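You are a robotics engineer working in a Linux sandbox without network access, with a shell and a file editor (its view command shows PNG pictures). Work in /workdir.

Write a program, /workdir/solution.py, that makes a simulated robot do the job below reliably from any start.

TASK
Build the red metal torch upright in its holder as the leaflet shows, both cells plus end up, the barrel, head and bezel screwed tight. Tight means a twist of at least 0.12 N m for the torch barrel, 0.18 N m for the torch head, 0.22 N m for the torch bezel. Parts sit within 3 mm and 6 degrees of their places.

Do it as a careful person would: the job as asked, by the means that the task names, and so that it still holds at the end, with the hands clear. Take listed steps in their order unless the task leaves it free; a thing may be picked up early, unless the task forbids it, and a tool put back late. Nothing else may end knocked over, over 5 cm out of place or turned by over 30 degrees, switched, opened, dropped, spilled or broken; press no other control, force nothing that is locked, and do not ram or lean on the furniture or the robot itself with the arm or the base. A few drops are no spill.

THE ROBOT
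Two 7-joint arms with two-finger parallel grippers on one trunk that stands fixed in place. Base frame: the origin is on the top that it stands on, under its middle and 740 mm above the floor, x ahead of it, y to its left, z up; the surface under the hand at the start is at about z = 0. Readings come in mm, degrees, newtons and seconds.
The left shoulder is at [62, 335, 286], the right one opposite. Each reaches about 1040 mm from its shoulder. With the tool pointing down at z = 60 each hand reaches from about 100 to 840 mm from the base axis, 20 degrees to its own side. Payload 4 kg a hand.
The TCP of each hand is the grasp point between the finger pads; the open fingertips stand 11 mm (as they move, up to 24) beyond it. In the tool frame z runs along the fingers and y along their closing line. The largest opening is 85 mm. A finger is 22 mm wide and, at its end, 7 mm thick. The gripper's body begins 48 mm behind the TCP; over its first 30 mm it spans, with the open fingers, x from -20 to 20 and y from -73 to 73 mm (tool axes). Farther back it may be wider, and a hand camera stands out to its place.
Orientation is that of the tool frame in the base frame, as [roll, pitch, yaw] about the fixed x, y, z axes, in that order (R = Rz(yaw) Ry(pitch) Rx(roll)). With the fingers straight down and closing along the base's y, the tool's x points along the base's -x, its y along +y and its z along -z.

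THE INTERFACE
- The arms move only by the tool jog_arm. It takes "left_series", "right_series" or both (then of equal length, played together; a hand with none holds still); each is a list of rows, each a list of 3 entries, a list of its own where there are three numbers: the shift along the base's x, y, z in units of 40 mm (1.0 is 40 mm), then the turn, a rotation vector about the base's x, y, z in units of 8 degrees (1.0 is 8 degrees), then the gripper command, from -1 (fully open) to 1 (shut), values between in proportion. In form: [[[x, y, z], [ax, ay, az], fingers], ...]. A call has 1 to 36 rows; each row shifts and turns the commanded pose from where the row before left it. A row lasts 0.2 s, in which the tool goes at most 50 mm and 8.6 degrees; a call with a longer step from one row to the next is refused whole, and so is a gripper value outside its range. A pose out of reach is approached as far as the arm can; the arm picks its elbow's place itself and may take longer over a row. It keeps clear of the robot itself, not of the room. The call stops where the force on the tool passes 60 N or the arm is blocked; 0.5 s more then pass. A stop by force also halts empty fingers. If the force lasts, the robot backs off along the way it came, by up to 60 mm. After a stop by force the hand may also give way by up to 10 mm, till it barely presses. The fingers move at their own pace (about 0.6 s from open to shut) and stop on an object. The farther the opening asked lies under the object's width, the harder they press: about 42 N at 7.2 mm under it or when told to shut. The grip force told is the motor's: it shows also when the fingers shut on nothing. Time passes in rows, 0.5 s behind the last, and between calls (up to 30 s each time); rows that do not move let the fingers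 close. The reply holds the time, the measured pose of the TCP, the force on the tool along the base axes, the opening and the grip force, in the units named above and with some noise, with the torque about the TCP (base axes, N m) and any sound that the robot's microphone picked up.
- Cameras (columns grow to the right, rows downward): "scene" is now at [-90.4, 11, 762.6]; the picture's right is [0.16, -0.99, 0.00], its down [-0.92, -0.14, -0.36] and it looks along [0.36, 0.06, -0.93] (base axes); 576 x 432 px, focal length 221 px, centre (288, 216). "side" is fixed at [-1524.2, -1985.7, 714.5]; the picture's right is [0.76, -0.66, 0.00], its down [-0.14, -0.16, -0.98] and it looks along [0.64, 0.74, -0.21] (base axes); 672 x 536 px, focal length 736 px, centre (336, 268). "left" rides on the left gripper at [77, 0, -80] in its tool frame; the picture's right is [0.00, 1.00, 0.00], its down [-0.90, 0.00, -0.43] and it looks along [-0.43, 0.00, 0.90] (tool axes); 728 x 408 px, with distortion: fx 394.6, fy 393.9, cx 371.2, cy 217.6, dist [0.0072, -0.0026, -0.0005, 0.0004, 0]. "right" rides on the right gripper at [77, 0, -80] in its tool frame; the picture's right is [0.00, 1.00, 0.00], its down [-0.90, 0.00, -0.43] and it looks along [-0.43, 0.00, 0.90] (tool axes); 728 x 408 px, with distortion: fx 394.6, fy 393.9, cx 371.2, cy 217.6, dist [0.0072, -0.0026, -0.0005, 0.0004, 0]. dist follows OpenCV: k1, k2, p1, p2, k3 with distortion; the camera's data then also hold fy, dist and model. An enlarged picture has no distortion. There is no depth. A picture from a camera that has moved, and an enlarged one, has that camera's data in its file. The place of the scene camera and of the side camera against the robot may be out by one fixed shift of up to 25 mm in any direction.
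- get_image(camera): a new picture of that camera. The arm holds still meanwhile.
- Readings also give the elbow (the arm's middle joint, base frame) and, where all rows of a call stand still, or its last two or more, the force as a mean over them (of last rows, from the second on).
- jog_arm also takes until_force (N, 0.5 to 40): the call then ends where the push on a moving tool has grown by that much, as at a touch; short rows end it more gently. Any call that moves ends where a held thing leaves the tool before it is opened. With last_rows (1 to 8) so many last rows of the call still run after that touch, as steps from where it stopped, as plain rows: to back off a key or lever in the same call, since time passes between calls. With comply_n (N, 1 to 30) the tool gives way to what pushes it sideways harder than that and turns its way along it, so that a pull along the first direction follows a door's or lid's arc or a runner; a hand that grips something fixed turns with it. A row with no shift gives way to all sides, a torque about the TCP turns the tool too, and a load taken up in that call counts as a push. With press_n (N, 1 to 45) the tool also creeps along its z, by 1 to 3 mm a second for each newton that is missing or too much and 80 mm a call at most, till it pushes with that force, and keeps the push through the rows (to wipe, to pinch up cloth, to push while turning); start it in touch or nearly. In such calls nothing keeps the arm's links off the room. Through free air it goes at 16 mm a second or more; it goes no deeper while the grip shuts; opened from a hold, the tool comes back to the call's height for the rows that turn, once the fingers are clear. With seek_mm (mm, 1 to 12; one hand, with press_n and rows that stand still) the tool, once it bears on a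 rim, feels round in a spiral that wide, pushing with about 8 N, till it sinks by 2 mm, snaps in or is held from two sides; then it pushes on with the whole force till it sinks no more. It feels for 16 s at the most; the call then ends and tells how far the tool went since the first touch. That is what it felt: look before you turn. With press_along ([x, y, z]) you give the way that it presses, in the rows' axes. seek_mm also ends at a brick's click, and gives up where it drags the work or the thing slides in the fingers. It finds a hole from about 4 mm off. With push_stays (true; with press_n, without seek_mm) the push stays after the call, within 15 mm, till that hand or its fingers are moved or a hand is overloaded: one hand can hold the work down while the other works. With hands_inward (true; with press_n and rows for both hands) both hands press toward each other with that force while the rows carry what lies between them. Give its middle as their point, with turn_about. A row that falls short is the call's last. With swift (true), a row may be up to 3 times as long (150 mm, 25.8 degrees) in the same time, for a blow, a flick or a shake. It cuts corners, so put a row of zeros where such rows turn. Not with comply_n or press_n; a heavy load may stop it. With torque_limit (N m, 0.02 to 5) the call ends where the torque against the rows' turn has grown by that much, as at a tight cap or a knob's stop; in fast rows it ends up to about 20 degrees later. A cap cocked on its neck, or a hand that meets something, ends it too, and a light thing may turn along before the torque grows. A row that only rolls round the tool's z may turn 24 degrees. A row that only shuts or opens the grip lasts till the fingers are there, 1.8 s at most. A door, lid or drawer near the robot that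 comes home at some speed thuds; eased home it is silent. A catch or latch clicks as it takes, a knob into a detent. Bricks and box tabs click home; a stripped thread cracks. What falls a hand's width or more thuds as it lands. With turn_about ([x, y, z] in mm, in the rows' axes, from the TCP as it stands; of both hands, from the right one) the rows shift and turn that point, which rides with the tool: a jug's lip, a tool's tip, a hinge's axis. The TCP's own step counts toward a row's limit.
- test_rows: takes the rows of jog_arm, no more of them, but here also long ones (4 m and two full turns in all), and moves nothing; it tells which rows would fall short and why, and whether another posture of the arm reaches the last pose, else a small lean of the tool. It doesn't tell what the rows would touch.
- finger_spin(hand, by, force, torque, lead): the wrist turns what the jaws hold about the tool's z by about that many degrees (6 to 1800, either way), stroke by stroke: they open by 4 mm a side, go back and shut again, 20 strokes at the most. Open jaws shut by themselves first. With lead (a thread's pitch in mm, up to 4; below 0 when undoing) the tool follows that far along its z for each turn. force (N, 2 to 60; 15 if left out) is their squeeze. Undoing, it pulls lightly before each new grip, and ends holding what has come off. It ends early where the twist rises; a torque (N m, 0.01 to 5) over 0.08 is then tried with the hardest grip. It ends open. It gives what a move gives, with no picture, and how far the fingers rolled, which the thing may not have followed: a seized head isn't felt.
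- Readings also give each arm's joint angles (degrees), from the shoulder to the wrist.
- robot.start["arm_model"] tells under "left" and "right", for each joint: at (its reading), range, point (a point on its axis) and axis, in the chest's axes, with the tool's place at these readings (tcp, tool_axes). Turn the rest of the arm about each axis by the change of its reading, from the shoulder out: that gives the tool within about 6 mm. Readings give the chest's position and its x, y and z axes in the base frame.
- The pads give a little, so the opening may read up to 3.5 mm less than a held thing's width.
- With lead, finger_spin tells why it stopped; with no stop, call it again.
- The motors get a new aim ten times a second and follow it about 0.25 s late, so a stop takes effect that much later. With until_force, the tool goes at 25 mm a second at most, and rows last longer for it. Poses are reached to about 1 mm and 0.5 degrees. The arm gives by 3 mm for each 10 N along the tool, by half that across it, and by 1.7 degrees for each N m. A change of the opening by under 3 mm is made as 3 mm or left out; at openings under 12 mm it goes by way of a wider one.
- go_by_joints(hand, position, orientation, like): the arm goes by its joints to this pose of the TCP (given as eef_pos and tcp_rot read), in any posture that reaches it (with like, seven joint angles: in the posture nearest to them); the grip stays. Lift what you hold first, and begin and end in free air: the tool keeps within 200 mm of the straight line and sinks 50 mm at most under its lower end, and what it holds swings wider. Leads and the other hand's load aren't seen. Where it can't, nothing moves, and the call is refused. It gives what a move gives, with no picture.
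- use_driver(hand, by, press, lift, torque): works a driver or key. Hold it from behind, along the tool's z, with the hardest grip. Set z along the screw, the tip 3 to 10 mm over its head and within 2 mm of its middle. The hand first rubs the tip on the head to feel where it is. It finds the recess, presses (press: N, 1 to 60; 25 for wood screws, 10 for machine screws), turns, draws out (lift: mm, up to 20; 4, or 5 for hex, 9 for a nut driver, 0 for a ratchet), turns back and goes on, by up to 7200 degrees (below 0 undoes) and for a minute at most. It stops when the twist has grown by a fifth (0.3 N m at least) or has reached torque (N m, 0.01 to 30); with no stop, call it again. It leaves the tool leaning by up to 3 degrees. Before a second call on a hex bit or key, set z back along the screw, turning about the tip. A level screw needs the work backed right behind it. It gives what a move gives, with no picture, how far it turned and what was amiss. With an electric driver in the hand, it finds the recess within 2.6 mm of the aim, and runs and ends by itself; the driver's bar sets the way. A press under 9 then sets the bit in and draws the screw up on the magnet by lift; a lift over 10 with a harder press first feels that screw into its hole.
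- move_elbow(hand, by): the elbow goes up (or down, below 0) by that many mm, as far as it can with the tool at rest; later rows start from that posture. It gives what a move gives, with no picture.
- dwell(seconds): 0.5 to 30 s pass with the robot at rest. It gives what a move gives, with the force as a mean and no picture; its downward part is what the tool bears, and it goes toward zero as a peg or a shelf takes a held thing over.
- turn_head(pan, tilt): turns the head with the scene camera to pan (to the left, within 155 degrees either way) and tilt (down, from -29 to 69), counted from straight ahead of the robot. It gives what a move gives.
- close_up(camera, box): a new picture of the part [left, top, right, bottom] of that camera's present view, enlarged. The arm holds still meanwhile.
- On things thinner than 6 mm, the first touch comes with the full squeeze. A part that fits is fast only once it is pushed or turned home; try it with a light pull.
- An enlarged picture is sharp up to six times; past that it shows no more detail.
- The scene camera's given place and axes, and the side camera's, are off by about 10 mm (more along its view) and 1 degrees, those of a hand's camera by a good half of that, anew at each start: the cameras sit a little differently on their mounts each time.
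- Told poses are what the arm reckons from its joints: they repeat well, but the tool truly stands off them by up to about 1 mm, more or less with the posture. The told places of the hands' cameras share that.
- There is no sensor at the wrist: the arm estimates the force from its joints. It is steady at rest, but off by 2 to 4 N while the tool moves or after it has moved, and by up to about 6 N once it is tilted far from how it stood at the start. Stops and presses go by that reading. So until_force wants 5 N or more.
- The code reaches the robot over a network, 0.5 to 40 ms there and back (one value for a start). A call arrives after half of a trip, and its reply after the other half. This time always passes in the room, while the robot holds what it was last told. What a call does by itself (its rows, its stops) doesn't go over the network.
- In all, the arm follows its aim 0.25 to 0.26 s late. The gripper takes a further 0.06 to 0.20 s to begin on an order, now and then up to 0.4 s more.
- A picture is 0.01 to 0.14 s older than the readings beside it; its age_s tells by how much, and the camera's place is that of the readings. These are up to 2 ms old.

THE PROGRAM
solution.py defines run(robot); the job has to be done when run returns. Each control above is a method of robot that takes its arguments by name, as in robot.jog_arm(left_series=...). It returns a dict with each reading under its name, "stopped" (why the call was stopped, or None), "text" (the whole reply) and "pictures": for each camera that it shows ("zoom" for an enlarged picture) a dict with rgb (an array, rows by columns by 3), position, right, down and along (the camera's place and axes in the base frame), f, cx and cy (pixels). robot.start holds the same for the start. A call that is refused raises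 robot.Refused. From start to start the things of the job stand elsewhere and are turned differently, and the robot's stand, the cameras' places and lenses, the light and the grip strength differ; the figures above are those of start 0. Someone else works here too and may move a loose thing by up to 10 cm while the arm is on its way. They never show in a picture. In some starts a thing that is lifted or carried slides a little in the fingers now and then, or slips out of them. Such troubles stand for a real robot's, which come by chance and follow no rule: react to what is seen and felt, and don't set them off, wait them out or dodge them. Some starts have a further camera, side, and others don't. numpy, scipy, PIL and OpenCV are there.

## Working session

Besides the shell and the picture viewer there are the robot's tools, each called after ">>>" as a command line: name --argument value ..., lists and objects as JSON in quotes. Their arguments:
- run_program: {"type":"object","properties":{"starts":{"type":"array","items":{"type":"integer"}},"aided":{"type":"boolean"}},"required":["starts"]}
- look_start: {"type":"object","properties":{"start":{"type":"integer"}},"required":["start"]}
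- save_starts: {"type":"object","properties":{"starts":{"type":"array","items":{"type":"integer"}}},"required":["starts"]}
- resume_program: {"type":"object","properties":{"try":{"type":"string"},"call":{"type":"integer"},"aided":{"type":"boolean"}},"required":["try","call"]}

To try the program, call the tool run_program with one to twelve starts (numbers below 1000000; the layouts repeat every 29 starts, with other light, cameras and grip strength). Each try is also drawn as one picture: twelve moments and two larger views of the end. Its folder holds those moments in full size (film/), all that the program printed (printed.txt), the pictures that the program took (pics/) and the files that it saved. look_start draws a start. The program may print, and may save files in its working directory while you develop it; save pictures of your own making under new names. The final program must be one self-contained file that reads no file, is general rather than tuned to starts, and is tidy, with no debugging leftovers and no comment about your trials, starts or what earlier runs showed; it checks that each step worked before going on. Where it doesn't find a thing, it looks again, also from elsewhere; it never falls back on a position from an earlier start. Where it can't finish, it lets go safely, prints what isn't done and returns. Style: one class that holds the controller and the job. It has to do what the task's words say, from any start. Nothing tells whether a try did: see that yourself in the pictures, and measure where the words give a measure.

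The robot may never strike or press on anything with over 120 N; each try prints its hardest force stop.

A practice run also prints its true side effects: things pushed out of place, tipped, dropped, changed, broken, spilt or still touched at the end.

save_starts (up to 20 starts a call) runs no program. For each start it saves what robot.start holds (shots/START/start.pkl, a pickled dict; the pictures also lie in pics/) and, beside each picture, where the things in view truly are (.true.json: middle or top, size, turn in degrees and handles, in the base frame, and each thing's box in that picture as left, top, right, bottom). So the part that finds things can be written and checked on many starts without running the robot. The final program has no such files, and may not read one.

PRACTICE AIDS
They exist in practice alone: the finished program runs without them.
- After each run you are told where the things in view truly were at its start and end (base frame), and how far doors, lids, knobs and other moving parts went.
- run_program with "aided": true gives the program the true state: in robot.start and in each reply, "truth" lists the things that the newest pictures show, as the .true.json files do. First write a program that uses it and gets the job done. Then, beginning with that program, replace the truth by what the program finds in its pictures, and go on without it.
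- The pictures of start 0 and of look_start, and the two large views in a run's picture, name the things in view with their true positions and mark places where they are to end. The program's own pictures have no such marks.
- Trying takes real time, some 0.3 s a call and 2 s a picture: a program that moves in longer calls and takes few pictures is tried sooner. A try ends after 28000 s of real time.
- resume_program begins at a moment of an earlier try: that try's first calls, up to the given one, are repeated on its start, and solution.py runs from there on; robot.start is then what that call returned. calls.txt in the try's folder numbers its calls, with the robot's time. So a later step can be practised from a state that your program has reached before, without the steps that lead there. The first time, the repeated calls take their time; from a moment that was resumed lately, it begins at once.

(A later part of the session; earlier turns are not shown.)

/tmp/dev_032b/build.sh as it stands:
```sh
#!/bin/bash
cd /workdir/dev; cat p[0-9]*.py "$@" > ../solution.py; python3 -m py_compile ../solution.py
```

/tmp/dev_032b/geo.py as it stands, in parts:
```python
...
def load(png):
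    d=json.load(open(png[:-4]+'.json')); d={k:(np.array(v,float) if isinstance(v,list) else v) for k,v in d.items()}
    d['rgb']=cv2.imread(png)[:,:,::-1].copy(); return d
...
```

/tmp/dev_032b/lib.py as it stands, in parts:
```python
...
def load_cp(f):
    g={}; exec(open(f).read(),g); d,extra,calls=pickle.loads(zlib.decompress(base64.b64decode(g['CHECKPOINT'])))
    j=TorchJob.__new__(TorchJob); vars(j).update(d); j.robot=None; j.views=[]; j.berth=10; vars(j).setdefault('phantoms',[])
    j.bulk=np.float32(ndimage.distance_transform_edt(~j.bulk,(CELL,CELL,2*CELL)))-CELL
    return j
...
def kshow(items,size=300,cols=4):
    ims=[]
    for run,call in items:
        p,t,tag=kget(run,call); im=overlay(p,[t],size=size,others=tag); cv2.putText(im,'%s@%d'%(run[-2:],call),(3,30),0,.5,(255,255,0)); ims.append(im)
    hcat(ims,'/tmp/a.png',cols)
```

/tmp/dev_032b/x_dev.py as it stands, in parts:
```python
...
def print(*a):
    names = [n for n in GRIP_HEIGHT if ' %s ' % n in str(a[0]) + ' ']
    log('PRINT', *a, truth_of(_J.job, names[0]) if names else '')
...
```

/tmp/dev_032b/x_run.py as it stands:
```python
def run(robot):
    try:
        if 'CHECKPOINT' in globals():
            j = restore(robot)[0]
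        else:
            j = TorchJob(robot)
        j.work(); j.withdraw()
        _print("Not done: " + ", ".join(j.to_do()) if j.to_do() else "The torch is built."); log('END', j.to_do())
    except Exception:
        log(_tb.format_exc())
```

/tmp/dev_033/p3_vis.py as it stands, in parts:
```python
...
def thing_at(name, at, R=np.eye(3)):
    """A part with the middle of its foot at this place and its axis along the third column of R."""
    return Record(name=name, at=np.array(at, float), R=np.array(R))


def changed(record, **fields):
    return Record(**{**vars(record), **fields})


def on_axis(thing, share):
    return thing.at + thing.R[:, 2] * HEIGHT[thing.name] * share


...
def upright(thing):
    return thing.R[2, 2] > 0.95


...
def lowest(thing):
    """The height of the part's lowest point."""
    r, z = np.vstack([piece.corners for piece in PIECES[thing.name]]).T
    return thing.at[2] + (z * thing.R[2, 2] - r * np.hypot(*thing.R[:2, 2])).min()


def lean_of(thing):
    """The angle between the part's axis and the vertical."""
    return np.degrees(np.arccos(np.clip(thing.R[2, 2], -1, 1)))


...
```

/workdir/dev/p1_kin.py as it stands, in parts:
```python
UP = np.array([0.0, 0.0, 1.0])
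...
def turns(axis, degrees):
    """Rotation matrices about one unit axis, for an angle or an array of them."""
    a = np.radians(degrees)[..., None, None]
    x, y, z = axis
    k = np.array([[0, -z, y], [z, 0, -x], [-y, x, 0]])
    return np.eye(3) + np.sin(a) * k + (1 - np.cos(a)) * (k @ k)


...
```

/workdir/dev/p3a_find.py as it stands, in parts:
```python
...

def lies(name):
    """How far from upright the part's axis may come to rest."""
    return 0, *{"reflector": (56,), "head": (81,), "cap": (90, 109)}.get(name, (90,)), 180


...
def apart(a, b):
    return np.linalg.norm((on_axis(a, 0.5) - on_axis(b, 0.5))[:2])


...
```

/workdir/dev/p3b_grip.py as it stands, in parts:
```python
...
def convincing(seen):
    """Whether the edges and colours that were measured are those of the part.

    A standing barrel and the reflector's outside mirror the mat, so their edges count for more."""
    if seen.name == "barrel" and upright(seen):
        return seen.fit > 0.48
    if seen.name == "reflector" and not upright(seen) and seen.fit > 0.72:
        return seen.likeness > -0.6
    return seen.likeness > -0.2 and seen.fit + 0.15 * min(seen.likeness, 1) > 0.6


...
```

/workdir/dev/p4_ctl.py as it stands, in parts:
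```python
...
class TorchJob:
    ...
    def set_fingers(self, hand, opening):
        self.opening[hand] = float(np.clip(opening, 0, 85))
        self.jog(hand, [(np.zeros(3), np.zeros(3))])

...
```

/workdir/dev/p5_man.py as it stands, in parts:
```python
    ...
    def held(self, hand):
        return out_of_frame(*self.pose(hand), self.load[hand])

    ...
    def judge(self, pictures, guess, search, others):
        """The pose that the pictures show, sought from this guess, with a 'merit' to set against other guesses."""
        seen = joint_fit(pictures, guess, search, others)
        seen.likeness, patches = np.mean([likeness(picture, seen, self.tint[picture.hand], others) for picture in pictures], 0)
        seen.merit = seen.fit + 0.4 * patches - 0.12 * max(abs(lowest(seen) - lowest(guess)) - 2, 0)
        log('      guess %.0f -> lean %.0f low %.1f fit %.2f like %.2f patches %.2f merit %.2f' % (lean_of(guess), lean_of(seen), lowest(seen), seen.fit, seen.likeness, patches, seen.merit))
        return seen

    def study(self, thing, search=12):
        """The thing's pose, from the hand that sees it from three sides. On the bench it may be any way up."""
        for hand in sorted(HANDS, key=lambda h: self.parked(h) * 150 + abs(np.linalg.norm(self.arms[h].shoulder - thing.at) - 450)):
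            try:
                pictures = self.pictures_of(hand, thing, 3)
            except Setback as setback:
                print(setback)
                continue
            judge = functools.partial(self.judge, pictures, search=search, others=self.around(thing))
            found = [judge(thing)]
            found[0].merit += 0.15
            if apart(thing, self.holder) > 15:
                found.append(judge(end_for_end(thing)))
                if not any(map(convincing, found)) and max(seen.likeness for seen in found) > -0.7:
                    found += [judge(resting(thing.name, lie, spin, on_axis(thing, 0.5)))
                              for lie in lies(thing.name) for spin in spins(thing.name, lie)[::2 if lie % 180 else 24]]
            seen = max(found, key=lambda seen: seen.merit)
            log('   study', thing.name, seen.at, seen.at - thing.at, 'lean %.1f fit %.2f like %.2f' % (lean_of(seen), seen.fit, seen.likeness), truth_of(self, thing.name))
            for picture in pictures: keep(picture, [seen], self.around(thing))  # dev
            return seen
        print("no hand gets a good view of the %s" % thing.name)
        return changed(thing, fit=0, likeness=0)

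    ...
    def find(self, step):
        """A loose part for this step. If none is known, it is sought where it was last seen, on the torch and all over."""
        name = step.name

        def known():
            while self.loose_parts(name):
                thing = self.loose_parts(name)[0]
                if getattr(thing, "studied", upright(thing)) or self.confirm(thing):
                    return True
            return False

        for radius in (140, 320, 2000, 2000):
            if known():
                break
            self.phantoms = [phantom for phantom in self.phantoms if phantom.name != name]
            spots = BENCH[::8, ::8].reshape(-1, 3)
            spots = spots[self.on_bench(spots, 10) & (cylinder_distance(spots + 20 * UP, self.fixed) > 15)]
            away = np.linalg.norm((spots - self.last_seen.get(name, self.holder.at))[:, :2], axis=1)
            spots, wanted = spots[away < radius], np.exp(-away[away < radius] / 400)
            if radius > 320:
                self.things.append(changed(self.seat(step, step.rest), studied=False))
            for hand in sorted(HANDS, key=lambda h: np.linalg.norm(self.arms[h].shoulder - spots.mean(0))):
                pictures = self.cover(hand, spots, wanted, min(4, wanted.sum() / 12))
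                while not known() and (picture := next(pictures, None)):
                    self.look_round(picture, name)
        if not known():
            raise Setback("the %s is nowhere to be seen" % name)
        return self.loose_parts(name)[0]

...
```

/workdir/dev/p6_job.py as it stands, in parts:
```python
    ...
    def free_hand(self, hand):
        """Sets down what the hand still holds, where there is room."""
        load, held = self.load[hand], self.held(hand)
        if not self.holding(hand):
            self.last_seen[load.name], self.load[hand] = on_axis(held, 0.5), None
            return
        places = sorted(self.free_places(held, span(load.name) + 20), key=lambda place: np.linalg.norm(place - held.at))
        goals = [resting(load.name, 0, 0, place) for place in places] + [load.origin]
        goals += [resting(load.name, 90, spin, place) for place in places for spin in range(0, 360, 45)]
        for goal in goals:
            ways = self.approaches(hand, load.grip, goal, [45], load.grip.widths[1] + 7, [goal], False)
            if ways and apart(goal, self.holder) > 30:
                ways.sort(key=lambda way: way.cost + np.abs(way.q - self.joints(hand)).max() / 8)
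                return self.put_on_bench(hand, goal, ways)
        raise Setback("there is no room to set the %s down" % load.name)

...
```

```bash
cd /workdir/dev; sed -n '/^def edge_points\|^def match_edges\|^def find_edges\|^def fit_edges/,$p' p3_vis.py | head -150; grep -n "^def " p3_vis.py; awk '$1=="[551" || $1=="[552"' ../runs/037_start137/log.txt | cut -c1-120 | sort -k16 -n | tail -8
```

```text
def fit_edges(picture, thing, sigma, search=3.0, frame=np.eye(3), others=()):
    """Refines a thing's pose on its edges in the picture, sought up to search away.

    sigma holds how far it may be shifted along and turned about the frame's axes. The result is a
    copy of the thing, whose 'fit' is the share of its edges that were found."""
    points, directions = edges(thing, picture, others)
    if len(points) < 30:
        return changed(thing, fit=0.0)
    scale = picture.focal[0] / np.linalg.norm(on_axis(thing, 1) - picture.at)
    image = cv2.GaussianBlur(np.sqrt(np.float32(picture.rgb) + 4), (0, 0), max(0.6, 0.1 * scale))
    x, sigma, step = np.zeros(6), np.array(sigma, float), max(0.3, 0.06 * scale)

    def pixels_at(y, local=points):
        pose = nudged(thing, y, frame)
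        return project(picture, local @ pose.R.T + pose.at)

    def contrast(reach):
        """Edge strength across each edge point, out to reach either way."""
        pixels = pixels_at(x)
        normals = unit(pixels_at(x, points + 0.1 * directions) - pixels) @ [[0, 1], [-1, 0]]
        offsets = np.arange(-int(reach / step) - 2, int(reach / step) + 3) * step
        colours = sample(image, pixels[:, None] + offsets[:, None] * normals[:, None])
        strength = np.linalg.norm(colours[:, 4:] - colours[:, :-4], axis=2)
        return pixels, normals, offsets[2:-2], strength / (strength + 0.8)

    if search:
        pixels, normals, offsets, strength = contrast(1.6 * search * scale + 2)
        shifts = np.c_[tuple(grid(*[np.linspace(-search, search, int(8 * search) + 1) * scale] * 2))]
        index = np.clip(np.round((normals @ shifts.T - offsets[0]) / step).astype(int), 0, len(offsets) - 1)
        goal = pixels + shifts[np.take_along_axis(ndimage.maximum_filter1d(strength, 5), index, 1).sum(0).argmax()]
        x = least_squares(lambda y: np.r_[(pixels_at(y) - goal).ravel() / scale, y / sigma], x).x
    for window in (1.5, 1.0, 0.7, 0.5, 0.4):
        reach = max(window * scale, 1.6)
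        pixels, normals, offsets, strength = contrast(reach)
        peak = (strength[:, 1:-1] >= strength[:, :-2]) & (strength[:, 1:-1] >= strength[:, 2:])
        merit = peak * strength[:, 1:-1] * (1 - 0.5 * (offsets[1:-1] / reach) ** 2)
        found, offset = merit.max(1) > 0.2, offsets[1:-1][merit.argmax(1)]
        match = Record(points=points[found], pixels=(pixels + offset[:, None] * normals)[found],
                       normals=normals[found], scatter=max(0.12 * scale, 0.3))
        x = least_squares(lambda y: np.r_[misses(picture, nudged(thing, y, frame), match) / 4, y / sigma],
                          x, max_nfev=12).x
    fitted = nudged(thing, x, frame)
    strength = merit.max(1)[found] * (np.abs(misses(picture, fitted, match)) < 1.5)
    return changed(fitted, match=match, fit=np.clip((strength - 0.2) / 0.3, 0, 1).sum() / len(points))


def shifted_camera(camera, x):
    """The camera moved along and turned about its own axes."""
    return changed(camera, at=camera.at + camera.axes @ x[:3],
                   axes=camera.axes @ Rotation.from_rotvec(x[3:], degrees=True).as_matrix())


def adjust_views(thing, sigma, frame, sightings, mount):
    """The shift of a hand's camera and the thing's pose that best explain (picture, match) pairs of it.

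    sigma is as for fit_edges, and mount tells likewise how far the camera may sit from its known place."""
    spread = np.r_[mount, sigma, np.tile([0.4, 0.4, 0.4, 0.06, 0.06, 0.06], len(sightings))]

    def residuals(x):
        rows = (x * spread).reshape(-1, 6)
        pose = nudged(thing, rows[1], frame)
        return np.concatenate([x] + [misses(shifted_camera(picture, rows[0] + own), pose, match) / 4
                                     for (picture, match), own in zip(sightings, rows[2:])])

    rows = (least_squares(residuals, np.zeros(len(spread)), max_nfev=40).x * spread).reshape(-1, 6)
    return rows[0], nudged(thing, rows[1], frame)


def upright(thing):
    return thing.R[2, 2] > 0.95


def on_end(thing):
    """Whether the part stands upright or upside down."""
    return abs(thing.R[2, 2]) > 0.95


def lowest(thing):
    """The height of the part's lowest point."""
    r, z = np.vstack([piece.corners for piece in PIECES[thing.name]]).T
    return thing.at[2] + (z * thing.R[2, 2] - r * np.hypot(*thing.R[:2, 2])).min()


def lean_of(thing):
    """The angle between the part's axis and the vertical."""
    return np.degrees(np.arccos(np.clip(thing.R[2, 2], -1, 1)))


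def doubts(thing, across, rise, lean):
    """The sigma and frame for a fit of a thing whose place, height and lean are in doubt by this much."""
    if on_end(thing):
        return [across, across, rise, lean, lean, 5 if PIECES[thing.name][0].sides else 0.01], np.eye(3)
    return [across, across, rise, 0.01, lean, 5], turns(UP, np.degrees(np.arctan2(thing.R[1, 2], thing.R[0, 2])))


def best_fit(picture, thing, doubt, search, others):
    """The best of the edge fits that start from the poses with which the thing's own may be confused."""
    sigma, frame = doubts(thing, *doubt)
    guesses = [spun(thing, spin) for spin in (range(-28, 30, 7) if thing.name == "cap" else (0, -6, 6) if sigma[5] > 1 else (0,))]
    if not on_end(thing) and search > 5:
        guesses = [changed(guess, at=guess.at + shift * guess.R[:, 2]) for guess in guesses for shift in (0, -8, 8)]
    fits = [fit_edges(picture, guess, sigma, search, frame, others) for guess in guesses]
    return fit_edges(picture, max(fits, key=lambda fit: fit.fit), sigma, 0, frame, others)


def joint_fit(pictures, thing, search, others):
    """The pose of a thing that may lean or lie high, from several pictures together."""
    seen = max((best_fit(picture, thing, (5, 2, 2), search, others) for picture in pictures), key=lambda fit: fit.fit)
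    for reach, doubt in ((4, (5, 5, 5)), (1, (3, 3, 3)), (0, (0.5, 0.5, 0.2))):
        sigma, frame = doubts(seen, *doubt)
        fits = [fit_edges(picture, seen, np.minimum(sigma, [5, 5, 2, 2, 2, 2]), reach, frame, others) for picture in pictures]
        sightings = [(picture, fit.match) for picture, fit in zip(pictures, fits) if fit.fit > 0.35]
        seen = adjust_views(seen, sigma, frame, sightings, np.full(6, 1e-3))[1]
    return changed(seen, fit=np.mean([fit.fit for fit in fits]))


def fit_mount(pictures, holder, others):
    """The shift of a hand's camera and the holder's pose, from pictures of the holder from all round it."""
    def fitted(picture, shift, guess, search):
        return fit_edges(shifted_camera(picture.told, shift), guess, [15, 15, 3, 0.3, 0.3, 5], search, others=others)

    fits = [max((fitted(picture, np.r_[0, 0, back, 0, 0, 0], spun(holder, spin), 24)
                 for back in range(-28, 29, 7) for spin in (-6, 0, 6)), key=lambda fit: fit.fit) for picture in pictures]
    log('cal fits', np.array([f.fit for f in fits]))
    for search in (10, 3, 1):
        sightings = [(picture.told, fit.match) for picture, fit in zip(pictures, fits) if fit.fit > 0.6]
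        shift, holder = adjust_views(holder, *doubts(holder, 15, 0.01, 0.01), sightings, [6, 6, 10, 0.6, 0.6, 0.6])
        fits = [fitted(picture, shift, holder, search) for picture in pictures]
    log('cal fits', np.array([f.fit for f in fits]), np.array([apart(f, holder) for f in fits]))
    if sum(fit.fit > 0.6 and apart(fit, holder) < 2 for fit in fits) < 4:
        raise Setback("the holder is not clear enough in the %s hand's pictures" % pictures[0].hand)
    return shift, holder
9:def outline(sides, profile, stretch=1.0):
48:def thing_at(name, at, R=np.eye(3)):
53:def changed(record, **fields):
57:def on_axis(thing, share):
61:def span(name):
66:def thing_cylinders(thing):
81:def section(piece, count):
89:def pierce(thing, origins, directions, stride=0.6):
103:def edges(thing, picture, others=()):
136:def nudged(thing, x, frame=np.eye(3)):
142:def spun(thing, degrees):
148:def misses(camera, thing, match):
155:def fit_edges(picture, thing, sigma, search=3.0, frame=np.eye(3), others=()):
201:def shifted_camera(camera, x):
207:def adjust_views(thing, sigma, frame, sightings, mount):
223:def upright(thing):
227:def on_end(thing):
232:def lowest(thing):
238:def lean_of(thing):
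243:def doubts(thing, across, rise, lean):
250:def best_fit(picture, thing, doubt, search, others):
260:def joint_fit(pictures, thing, search, others):
271:def fit_mount(pictures, holder, others):
[551 972]       guess 81 -> lean 81 low -1.7 fit 0.19 like 0.66 patches 0.23 merit 0.28
[551 972]       guess 81 -> lean 81 low -2.5 fit 0.16 like 0.51 patches 0.24 merit 0.19
[551 972]       guess 81 -> lean 81 low -2.9 fit 0.19 like -0.23 patches -0.47 merit -0.10
[551 972]       guess 81 -> lean 81 low -4.2 fit 0.17 like -0.32 patches -0.49 merit -0.29
[551 972]       guess 81 -> lean 82 low -0.1 fit 0.23 like 0.78 patches 0.38 merit 0.39
[551 972]       guess 81 -> lean 82 low 1.2 fit 0.19 like 0.83 patches 0.43 merit 0.36
[551 972]       guess 81 -> lean 83 low 1.3 fit 0.25 like 0.39 patches 0.08 merit 0.28
[552 972]    study head [110.57  92.31  41.91] [-9.84 21.31 23.14] lean 175.5 fit 0.43 like 0.64 [([110.0, 87.0], -3.0, 
```

```bash
cd /workdir/dev; python3 - <<'E'
def sub(f,a,b):
    s=open(f).read(); assert s.count(a)==1,(f,a,s.count(a)); open(f,'w').write(s.replace(a,b))
sub('p3a_find.py','''def lies(name):''','''def propped(thing, spin):
    """The part as it might be with one side up on a plate or another part, leaning further toward the heading spin."""
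    tilted = thing_at(thing.name, np.zeros(3), turns(turns(UP, spin)[:, 1], 14) @ thing.R)
    return changed(tilted, at=np.r_[(on_axis(thing, 0.5) - on_axis(tilted, 0.5))[:2], -lowest(tilted)])


def lies(name):''')
E
cat > /tmp/g.py <<'E'
import sys; sys.path.insert(0,'/workdir/dev')
from lib import *
run='/workdir/runs/037_start137'
j=load_cp(sorted(glob.glob(run+'/cp_*.txt'))[-1])
K={}
for f in glob.glob(run+'/k*.pkl'):
    p,T,c,tag=pickle.load(open(f,'rb'))
    if c in (552,583,628,705,809,861,938,1016,1048,1281): K.setdefault(c,[]).append((p,T[0],tag))
for c in sorted(K):
    P=[k[0] for k in K[c]]; seen=K[c][0][1]; others=K[c][0][2]
    t=time.time()
    F=[j.judge(P,propped(seen,s),12,others) for s in range(0,360,45)]
    b=max(F,key=lambda f:f.merit)
    print(c,len(P),'was %.0f %.2f'%(lean_of(seen),seen.fit),' '.join('%.0f/%.2f'%(lean_of(f),f.fit) for f in F),'best',on_axis(b,.5),'%.2f %.2f low %.1f'%(b.fit,b.likeness,lowest(b)),convincing(b),'%.0fs'%(time.time()-t))
E
python3 /tmp/g.py
```

```text
552 3 was 175 0.43 162/0.45 165/0.56 163/0.75 166/0.36 168/0.30 166/0.32 169/0.46 166/0.51 best [109.05  86.59  23.81] 0.75 1.08 low -2.4 True 7s
583 3 was 176 0.41 164/0.34 163/0.37 164/0.61 164/0.55 167/0.28 172/0.33 168/0.33 164/0.39 best [110.95  86.91  25.43] 0.61 0.83 low -0.5 True 5s
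628 3 was 80 0.17 76/0.19 69/0.20 67/0.21 73/0.18 85/0.20 91/0.20 94/0.19 87/0.16 best [114.48  69.    22.04] 0.20 0.68 low -0.6 False 13s
705 3 was 177 0.41 165/0.37 166/0.49 165/0.68 166/0.53 171/0.34 169/0.27 164/0.26 164/0.29 best [110.85  87.27  24.34] 0.68 0.76 low -1.5 True 6s
809 3 was 178 0.50 165/0.48 164/0.70 164/0.79 167/0.57 170/0.38 171/0.37 168/0.38 166/0.43 best [110.37  86.51  24.59] 0.79 0.75 low -1.5 True 6s
861 3 was 177 0.24 168/0.41 165/0.39 165/0.55 164/0.25 163/0.20 165/0.19 165/0.18 170/0.21 best [110.93  87.1   22.97] 0.55 0.96 low -2.9 True 5s
938 3 was 177 0.27 163/0.25 166/0.36 163/0.72 167/0.31 168/0.20 168/0.26 169/0.24 168/0.34 best [109.84  87.17  24.43] 0.72 1.03 low -1.9 True 5s
1016 3 was 180 0.36 165/0.34 165/0.27 163/0.61 165/0.38 166/0.21 166/0.24 168/0.24 168/0.34 best [109.95  86.21  24.86] 0.61 1.06 low -1.5 True 5s
1048 3 was 179 0.20 164/0.19 164/0.21 164/0.43 163/0.20 168/0.20 168/0.23 166/0.20 166/0.19 best [110.09  86.73  25.41] 0.43 0.75 low -0.6 False 3s
1281 3 was 178 0.21 171/0.33 167/0.53 166/0.23 167/0.28 166/0.27 166/0.31 166/0.19 167/0.16 best [108.43  88.32  23.6 ] 0.53 0.76 low -1.8 True 5s
```

```bash
cd /workdir/runs; echo == 141; grep "PRINT\|!!\|sought\|levelled\|Traceback\| plan \|study" 037_start141/log.txt | grep -v "torque grew" | cut -c1-170 | head -70
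```

```text
== 141
[60 160] plan cap right 0 15.50 9.45 seat
[81 226] !! jog_arm ['stopped in row 4 (right hand): the held thing left the tool; the commanded pose is now the measured one']
[83 228] PRINT the cap has slipped out of the fingers [([190.0, 205.0], -8.0, 141.0, 90)]
[99 263]    study cap [179.94 192.41  14.14] [-11.22   1.82  -1.86] lean 91.3 fit 0.56 like 1.21 [([190.0, 205.0], -8.0, 141.0, 90)]
[99 263] plan cap right 119.32 18.60 94.75 [141.04 141.04  16.  ]
[110 326] PRINT there is less room round the cap than it seemed [([190.0, 205.0], -8.0, 141.0, 90)]
[110 326] plan cap left -41.31 12.40 317.17 [152. 152.  -0.]
[122 364] PRINT there is less room round the cap than it seemed [([190.0, 205.0], -8.0, 141.0, 90)]
[122 364] plan cap right 119.31 18.60 100.01 [141.04 141.04  16.  ]
[133 415] PRINT there is less room round the cap than it seemed [([190.0, 205.0], -8.0, 141.0, 90)]
[133 415] plan cap right 71.31 18.60 105.14 [141.04 141.04  16.  ]
[151 470] !! go_by_joints ['stopped (right hand): the held thing left the tool; the commanded pose is now the measured one']
[151 470] PRINT the right arm was stopped: stopped (right hand): the held thing left the tool; the commanded pose is now the measured one 
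[151 470] PRINT the right arm was stopped: stopped (right hand): the held thing left the tool; the commanded pose is now the measured one 
[172 516]    study cap [115.18 164.11  15.21] [-5.84  3.53 -0.79] lean 89.5 fit 0.74 like 0.61 [([127.0, 175.0], -8.0, -49.0, 90)]
[172 516] plan cap right 54.46 18.60 75.52 [152. 152.  -0.]
[188 553] PRINT the cap has moved [([127.0, 175.0], -8.0, -49.0, 90)]
[197 568]    study cap [115.67 165.49  12.73] [ 1.01  2.23 -2.47] lean 89.6 fit 0.58 like 1.02 [([127.0, 175.0], -8.0, -49.0, 90)]
[197 568] plan cap right 54.59 18.60 74.81 [152. 152.  -0.]
[206 591] PRINT the cap has moved [([127.0, 175.0], -8.0, -49.0, 90)]
[217 609]    study cap [116.51 163.69  17.33] [2.27 0.39 4.6 ] lean 93.8 fit 0.46 like 1.16 [([127.0, 175.0], -8.0, -49.0, 90)]
[217 609] plan cap right 58.77 18.60 71.27 [152. 152.  -0.]
[222 650] PRINT the cap is not where it was [([127.0, 175.0], -8.0, -49.0, 90)]
[232 670]    study cap [115.52 165.72  12.48] [-0.99  2.03 -4.85] lean 88.9 fit 0.58 like 0.99 [([127.0, 175.0], -8.0, -49.0, 90)]
[232 670] plan cap right 53.94 18.60 78.90 [152. 152.  -0.]
[241 694] PRINT the cap has moved [([127.0, 175.0], -8.0, -49.0, 90)]
[251 710]    study cap [118.13 164.66  15.17] [3.74 1.26 2.69] lean 88.7 fit 0.44 like 0.83 [([127.0, 175.0], -8.0, -49.0, 90)]
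[267 771]    study cap [115.38 163.85  15.64] [-2.88  2.95 -0.36] lean 90.2 fit 0.65 like 0.62 [([127.0, 175.0], -8.0, -49.0, 90)]
[267 771] plan cap right 55.23 18.60 67.86 [152. 152.  -0.]
[287 814] !! jog_arm ['stopped in row 6 (right hand): the held thing left the tool; the commanded pose is now the measured one']
[288 814] PRINT the cap has slipped out of the fingers [([130.0, 147.0], -7.0, 133.0, 90)]
[289 814] !! jog_arm ['stopped in row 1 (right hand): the held thing left the tool; the commanded pose is now the measured one']
[305 846]    study cap [117.9  137.76  15.42] [-3.86  3.26 -0.58] lean 90.2 fit 0.49 like 1.17 [([129.0, 148.0], -8.0, 133.0, 90)]
[305 846] plan cap right 55.19 18.60 62.36 [152. 152.  -0.]
[325 888] !! jog_arm ['stopped in row 5 (right hand): the held thing left the tool; the commanded pose is now the measured one']
[326 888] PRINT the cap has slipped out of the fingers [([120.0, 151.0], -8.0, 142.0, 90)]
[345 923]    study cap [109.8  138.46  15.41] [-5.13  3.76 -0.59] lean 89.8 fit 0.73 like 0.63 [([120.0, 151.0], -8.0, 142.0, 90)]
[345 923] plan cap right 54.79 18.60 68.96 [152. 152.  -0.]
[360 958] PRINT the cap has moved [([120.0, 151.0], -8.0, 142.0, 90)]
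[370 976]    study cap [110.99 140.07  15.12] [ 0.92  2.54 -0.28] lean 89.5 fit 0.71 like 0.87 [([120.0, 151.0], -8.0, 142.0, 90)]
[370 976] plan cap right 54.48 18.60 76.65 [152. 152.  -0.]
[397 1036] plan cap right 0 15.50 22.92 seat
[439 1089]    study barrel [136.69 -46.4   14.17] [-0.23 -0.89 -2.33] lean 88.3 fit 0.54 like 1.82 [([194.0, -51.0], -6.0, -93.0, 90)]
[439 1089] plan barrel left 53.32 87.00 95.83 [152. 152.  -0.]
[472 1163] plan barrel right 0 86.00 8.81 seat
[653 1404] plan cell right 0 39.00 5.09 seat
[686 1443] plan cell right 0 39.00 4.65 seat
[718 1481] plan led left -24 6.53 90.44 seat
[761 1532] plan head left 0 21.00 5.44 seat
[774 1549] !! jog_arm ['stopped in row 5 (left hand): the held thing left the tool; the commanded pose is now the measured one']
[776 1549] PRINT the head has slid in the fingers [([274.0, 29.0], 0.0, 84.0, 0)]
[799 1591]    study head [272.86  27.17  -0.48] [-2.17 -4.81 -0.48] lean 1.4 fit 0.89 like 1.35 [([274.0, 29.0], 0.0, 84.0, 0)]
[799 1591] plan head right 0 21.00 11.35 seat
[971 1822] plan reflector left 0 18.00 9.77 seat
[985 1839] PRINT the reflector has moved [([78.0, -74.0], 0.0, -140.0, 0)]
[993 1854]    study reflector [ 106.13 -122.14   22.97] [ 0.07  1.45 22.97] lean 179.9 fit 0.00 like -2.81 [([78.0, -74.0], 0.0, -140.0, 0)]
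[1009 1893]    study reflector [ 78.4  -73.16   0.36] [-1.85 -2.77  0.36] lean 0.4 fit 0.97 like 1.69 [([78.0, -74.0], 0.0, -140.0, 0)]
[1009 1893] plan reflector left 24 20.03 63.75 seat
[1027 1927] !! jog_arm ['stopped in row 1 (left hand): the held thing left the tool; the commanded pose is now the measured one']
[1029 1928] !! jog_arm ['stopped in row 2 (left hand): the held thing left the tool; the commanded pose is now the measured one']
[1031 1929] PRINT the reflector has slipped out of the fingers [([75.0, -76.0], 0.0, -143.0, 0)]
[1046 1962]    study reflector [ 75.9  -75.09   0.55] [-1.01 -0.41  0.55] lean 0.3 fit 0.97 like 1.73 [([75.0, -76.0], 0.0, -143.0, 0)]
[1046 1962] plan reflector left 36 20.94 73.03 seat
[1077 2005] !! jog_arm ['stopped in row 1 (left hand): the held thing left the tool; the commanded pose is now the measured one']
[1078 2006] PRINT the left hand was stopped on its way 
[1094 2035]    study reflector [ 429.23 -181.41    6.34] [33.33 15.77 -0.71] lean 56.8 fit 0.15 like 1.82 [([175.0, 30.0], 157.0, -141.0, 0)]
[1118 2105]    study reflector [415.2  -65.31   6.7 ] [15.13 -1.22 -0.34] lean 56.6 fit 0.19 like 1.58 [([175.0, 30.0], 157.0, -141.0, 0)]
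[1138 2164]    study reflector [ 471.11 -344.63    4.55] [-6.34  4.48  4.55] lean 47.4 fit 0.35 like 0.76 [([175.0, 30.0], 157.0, -141.0, 0)]
[1161 2231]    study reflector [443.54 206.67   6.19] [  6.89 -20.68  -0.86] lean 55.5 fit 0.13 like 2.04 [([175.0, 30.0], 157.0, -141.0, 0)]
[1178 2289]    study reflector [ 428.08 -195.53    6.21] [-1.81  3.82 -0.84] lean 56.5 fit 0.15 like 1.74 [([175.0, 30.0], 157.0, -141.0, 0)]
```

```bash
cd /workdir/dev; python3 - <<'E'
def sub(f,a,b):
    s=open(f).read(); assert s.count(a)==1,(f,a,s.count(a)); open(f,'w').write(s.replace(a,b))
sub('p5_man.py','''            seen = max(found, key=lambda seen: seen.merit)
''','''            seen = max(found, key=lambda seen: seen.merit)
            if apart(thing, self.holder) > 15 and seen.fit < 0.6 and seen.likeness > 0.2:
                seen = max([seen] + [judge(propped(seen, spin)) for spin in range(0, 360, 45)], key=lambda seen: seen.merit)
''')
sub('p5_man.py','''            away = np.linalg.norm((spots - self.last_seen.get(name, self.holder.at))[:, :2], axis=1)
''','''            last = self.last_seen.get(name, self.holder.at)
            away = np.linalg.norm((spots - last)[:, :2], axis=1)
''')
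sub('p5_man.py','''            if radius > 320:
''','''            if radius > 320 or (last[2] > 20 and np.linalg.norm((last - self.holder.at)[:2]) < 20):
''')
sub('p6_job.py','''        load, held = self.load[hand], self.held(hand)
''','''        load, held = self.load[hand], self.held(hand)
        self.set_fingers(hand, self.opening[hand])
''')
E
sed -n 9,47p p3_vis.py; sed -n '/^def section/,/^def pierce/p' p3_vis.py; cat > /tmp/g.py <<'E'
import sys; sys.path.insert(0,'/workdir/dev')
from lib import *
kshow([('037_start141',c) for c in (172,182,187,197,205,217,221,240)])
E
python3 /tmp/g.py; awk '{c=substr($1,2)+0} c>=172 && c<=241 && /measure/' ../runs/037_start141/log.txt
```

```text
def outline(sides, profile, stretch=1.0):
    """One piece of a part: a round or many-sided section along a profile 'radius,height,material ...'.

    The profile runs outward along the foot, up the outside and inward over the top. A capital
    material marks a corner of the profile that shows as a reliable edge."""
    rows = [row.split(",") for row in profile.split()]
    corners, materials = np.array([row[:2] for row in rows], float), [row[2] for row in rows]
    dots = np.int32(np.round(corners / GRAIN))
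    skin = np.zeros(dots.max(0)[::-1] + 2, np.uint8)
    solid = cv2.fillPoly(skin.copy(), [dots], 1)
    for a, b, material in zip(dots.tolist(), dots[1:].tolist(), materials):
        cv2.line(skin, a, b, MATERIALS.index(material.lower()))
    depth, nearest = ndimage.distance_transform_edt(skin == 0, return_indices=True)
    return Record(sides=sides, stretch=stretch, corners=corners, materials=materials,
                  chart=solid * (depth > 0) * skin[tuple(nearest)])


PIECES = {
    "holder": [outline(4, "0,0,b 37,0,b 37,7.5,B 0,7.5,b", 54 / 37),
               outline(6, "16.4,8,c 26,8,C 26,22,C 17.6,22,C 16.4,20.3,c 16.4,8,c")],
    "peg": [outline(4, "0,0,c 28,0,c 28,7.5,C 0,7.5,c"), outline(0, "0,7.5,c 12.8,7.5,c 12.8,24,c 11.3,28,c 0,28,c")],
    "cap": [outline(6, "0,0,k 16,0,K 16,22,K 0,22,k"),
            outline(0, "0,22,x 13.2,22,x 13.2,29.6,w 12,31,W 6,31,G 0,31,g")],
    "barrel": [outline(0, "13.7,0,r 16,0,R 16,24,r 16.5,24,r 16.5,80,r 16,80,r 16,106,X 15.3,106,x 15.3,114,r "
                          "14.5,116,R 13.7,116,R 13.7,0,r")],
    "cell": [outline(0, "0,0,w 13.1,0,N 13.1,32,W 13.1,47.7,w 12.4,48.5,W 3.3,48.5,w 3.3,50,w 0,50,w")],
    "led": [outline(0, "0,0,o 12.6,0,O 13.3,1,o 13.3,6,o 14.6,6,o 14.6,11.4,G 13.9,12,g 10.1,12.3,W 2.8,12.3,g "
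                       "2.3,14,g 0,14,g")],
    "head": [outline(0, "15.7,0,k 19,0,K 19.3,13,k 19,13,k 23.5,29,k 23.5,32,k 22.2,32.5,x 22.1,40,K 21.4,42,K "
                        "19.9,42,K 18,28,k 10,20,k 15.7,18,k 15.7,0,k")],
    "reflector": [outline(0, "3.9,0,X 8.5,0,X 19.1,20,X 21.65,20,x 21.65,23,W 17.4,23,X 3.9,2,x 3.9,0,x")],
    "lens": [outline(0, "0,0,l 15.5,0,l 17,5,l 21.7,5,L 21.7,10,L 0,10,l")],
    "bezel": [outline(0, "22.5,0,r 25.5,0,R 25.8,13,r 25.5,16.5,r 24.3,20,R 19,20,R 19,17,r 22.5,17,r 22.5,0,r")],
}
HEIGHT = {name: max(piece.corners[:, 1].max() for piece in pieces) for name, pieces in PIECES.items()}
WIDTH = {name: 2 * pieces[0].corners[:, 0].max() for name, pieces in PIECES.items()}
RADIUS = {**{name: width / 2 for name, width in WIDTH.items()}, "holder": 65.5, "peg": 39.6, "cap": 18.5}


def section(piece, count):
    """Points round a piece of radius 1, and the level outward normals there."""
    a = (np.arange(count) + 0.5) * 2 * np.pi / count
    face = np.round(a * piece.sides / (2 * np.pi)) * 2 * np.pi / piece.sides if piece.sides else a
    points = np.c_[np.cos(a), piece.stretch * np.sin(a), 0 * a] / np.cos(a - face)[:, None]
    return points, np.c_[np.cos(face), np.sin(face), 0 * a]


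def pierce(thing, origins, directions, stride=0.6):
[182 549]    measure cap [-0.53 -0.84 -0.29] lean 89.5 fit 0.83 like 0.05
[187 553]    measure cap [ 0.06  0.22 -0.18] lean 89.5 fit 0.87 like -0.20
[200 588]    measure cap [-1.43 -2.2   1.71] lean 89.6 fit 0.87 like 0.02
[205 591]    measure cap [0.1  0.65 3.14] lean 89.6 fit 0.77 like -0.73
[220 650]    measure cap [-2.12  1.14  0.09] lean 93.8 fit 0.56 like 0.01
[235 691]    measure cap [-1.14 -2.32  1.65] lean 88.9 fit 0.87 like -0.02
[240 694]    measure cap [-0.54  0.56  2.86] lean 88.9 fit 0.77 like -0.80
```

View /tmp/a.png

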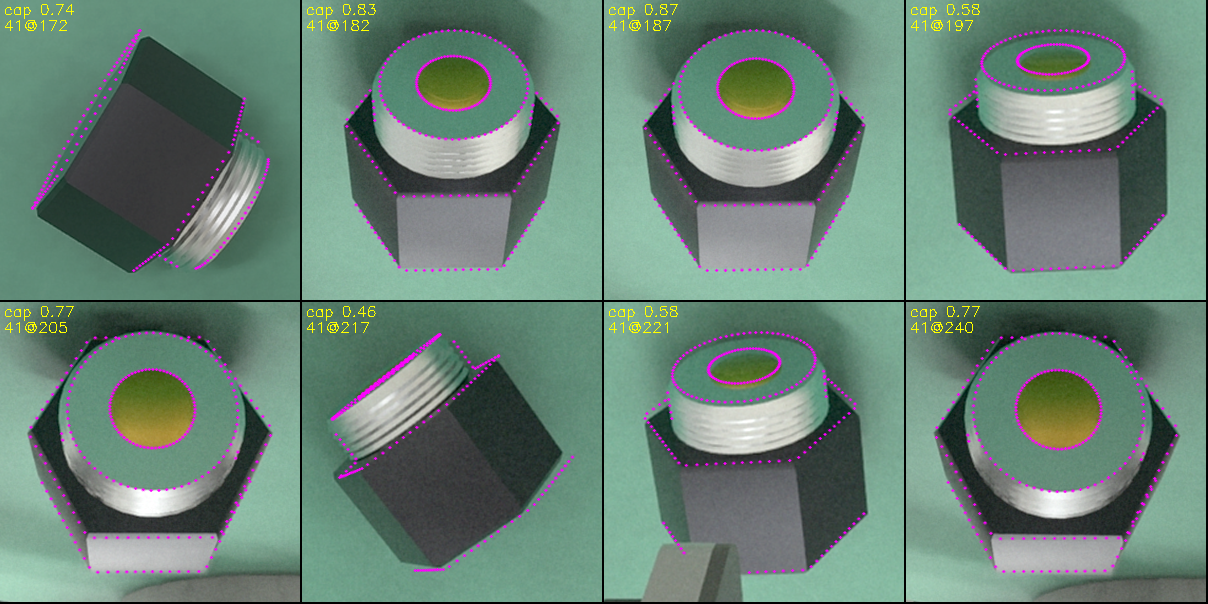

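```bash
cd /workdir/dev; python3 - <<'E'
def sub(f,a,b):
    s=open(f).read(); assert s.count(a)==1,(f,a,s.count(a)); open(f,'w').write(s.replace(a,b))
sub('p3b_grip.py','''    A standing barrel and the reflector's outside mirror the mat, so their edges count for more."""''',
'''    Shiny faces mirror the mat on a standing barrel and on a part that has fallen over, so there edges count for more."""''')
sub('p3b_grip.py','''    if seen.name == "reflector" and not upright(seen) and seen.fit > 0.72:
        return seen.likeness > -0.6
''','''    if not upright(seen) and seen.fit > 0.72:
        return seen.likeness > -1.1
''')
E
./build.sh x_dev.py x_run.py; cd ../runs; for d in 037*; do echo $d $(grep "PRINT" $d/log.txt | sed 's/.*PRINT //; s/ \[.*//' | sort | uniq -c | sort -rn | head -4 | tr -s ' ' | tr '\n' ';' | cut -c1-220); done
```

```text
037_start130 1 there is less room round the cap than it seemed; 1 the head does not get tight; 1 the cell does not sit in the fingers as it should; 1 the barrel has slid in the fingers;
037_start131 1 go_by_joints was refused: it found no way there; nothing moved ;
037_start132 1 there is less room round the cell than it seemed;
037_start133
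037_start134
037_start135 1 the cap has moved;
037_start136 1 the reflector is not where it was;
037_start137 4 the head is nowhere to be seen; 3 go_by_joints was refused: it found no way there; nothing moved ; 1 the left arm is not let through ; 1 the head is not where it was;
037_start138 2 the left arm was stopped: stopped (left hand): the held thing left the tool; the commanded pose is now the measured one ;
037_start139 1 the cell has slid in the fingers; 1 the barrel is not where it was; 1 the barrel has slid in the fingers;
037_start140
037_start141 4 the cap has moved; 3 there is less room round the cap than it seemed; 3 the cap has slipped out of the fingers; 2 the right arm was stopped: stopped (right hand): the held thing left the tool; the commanded pose is no
```

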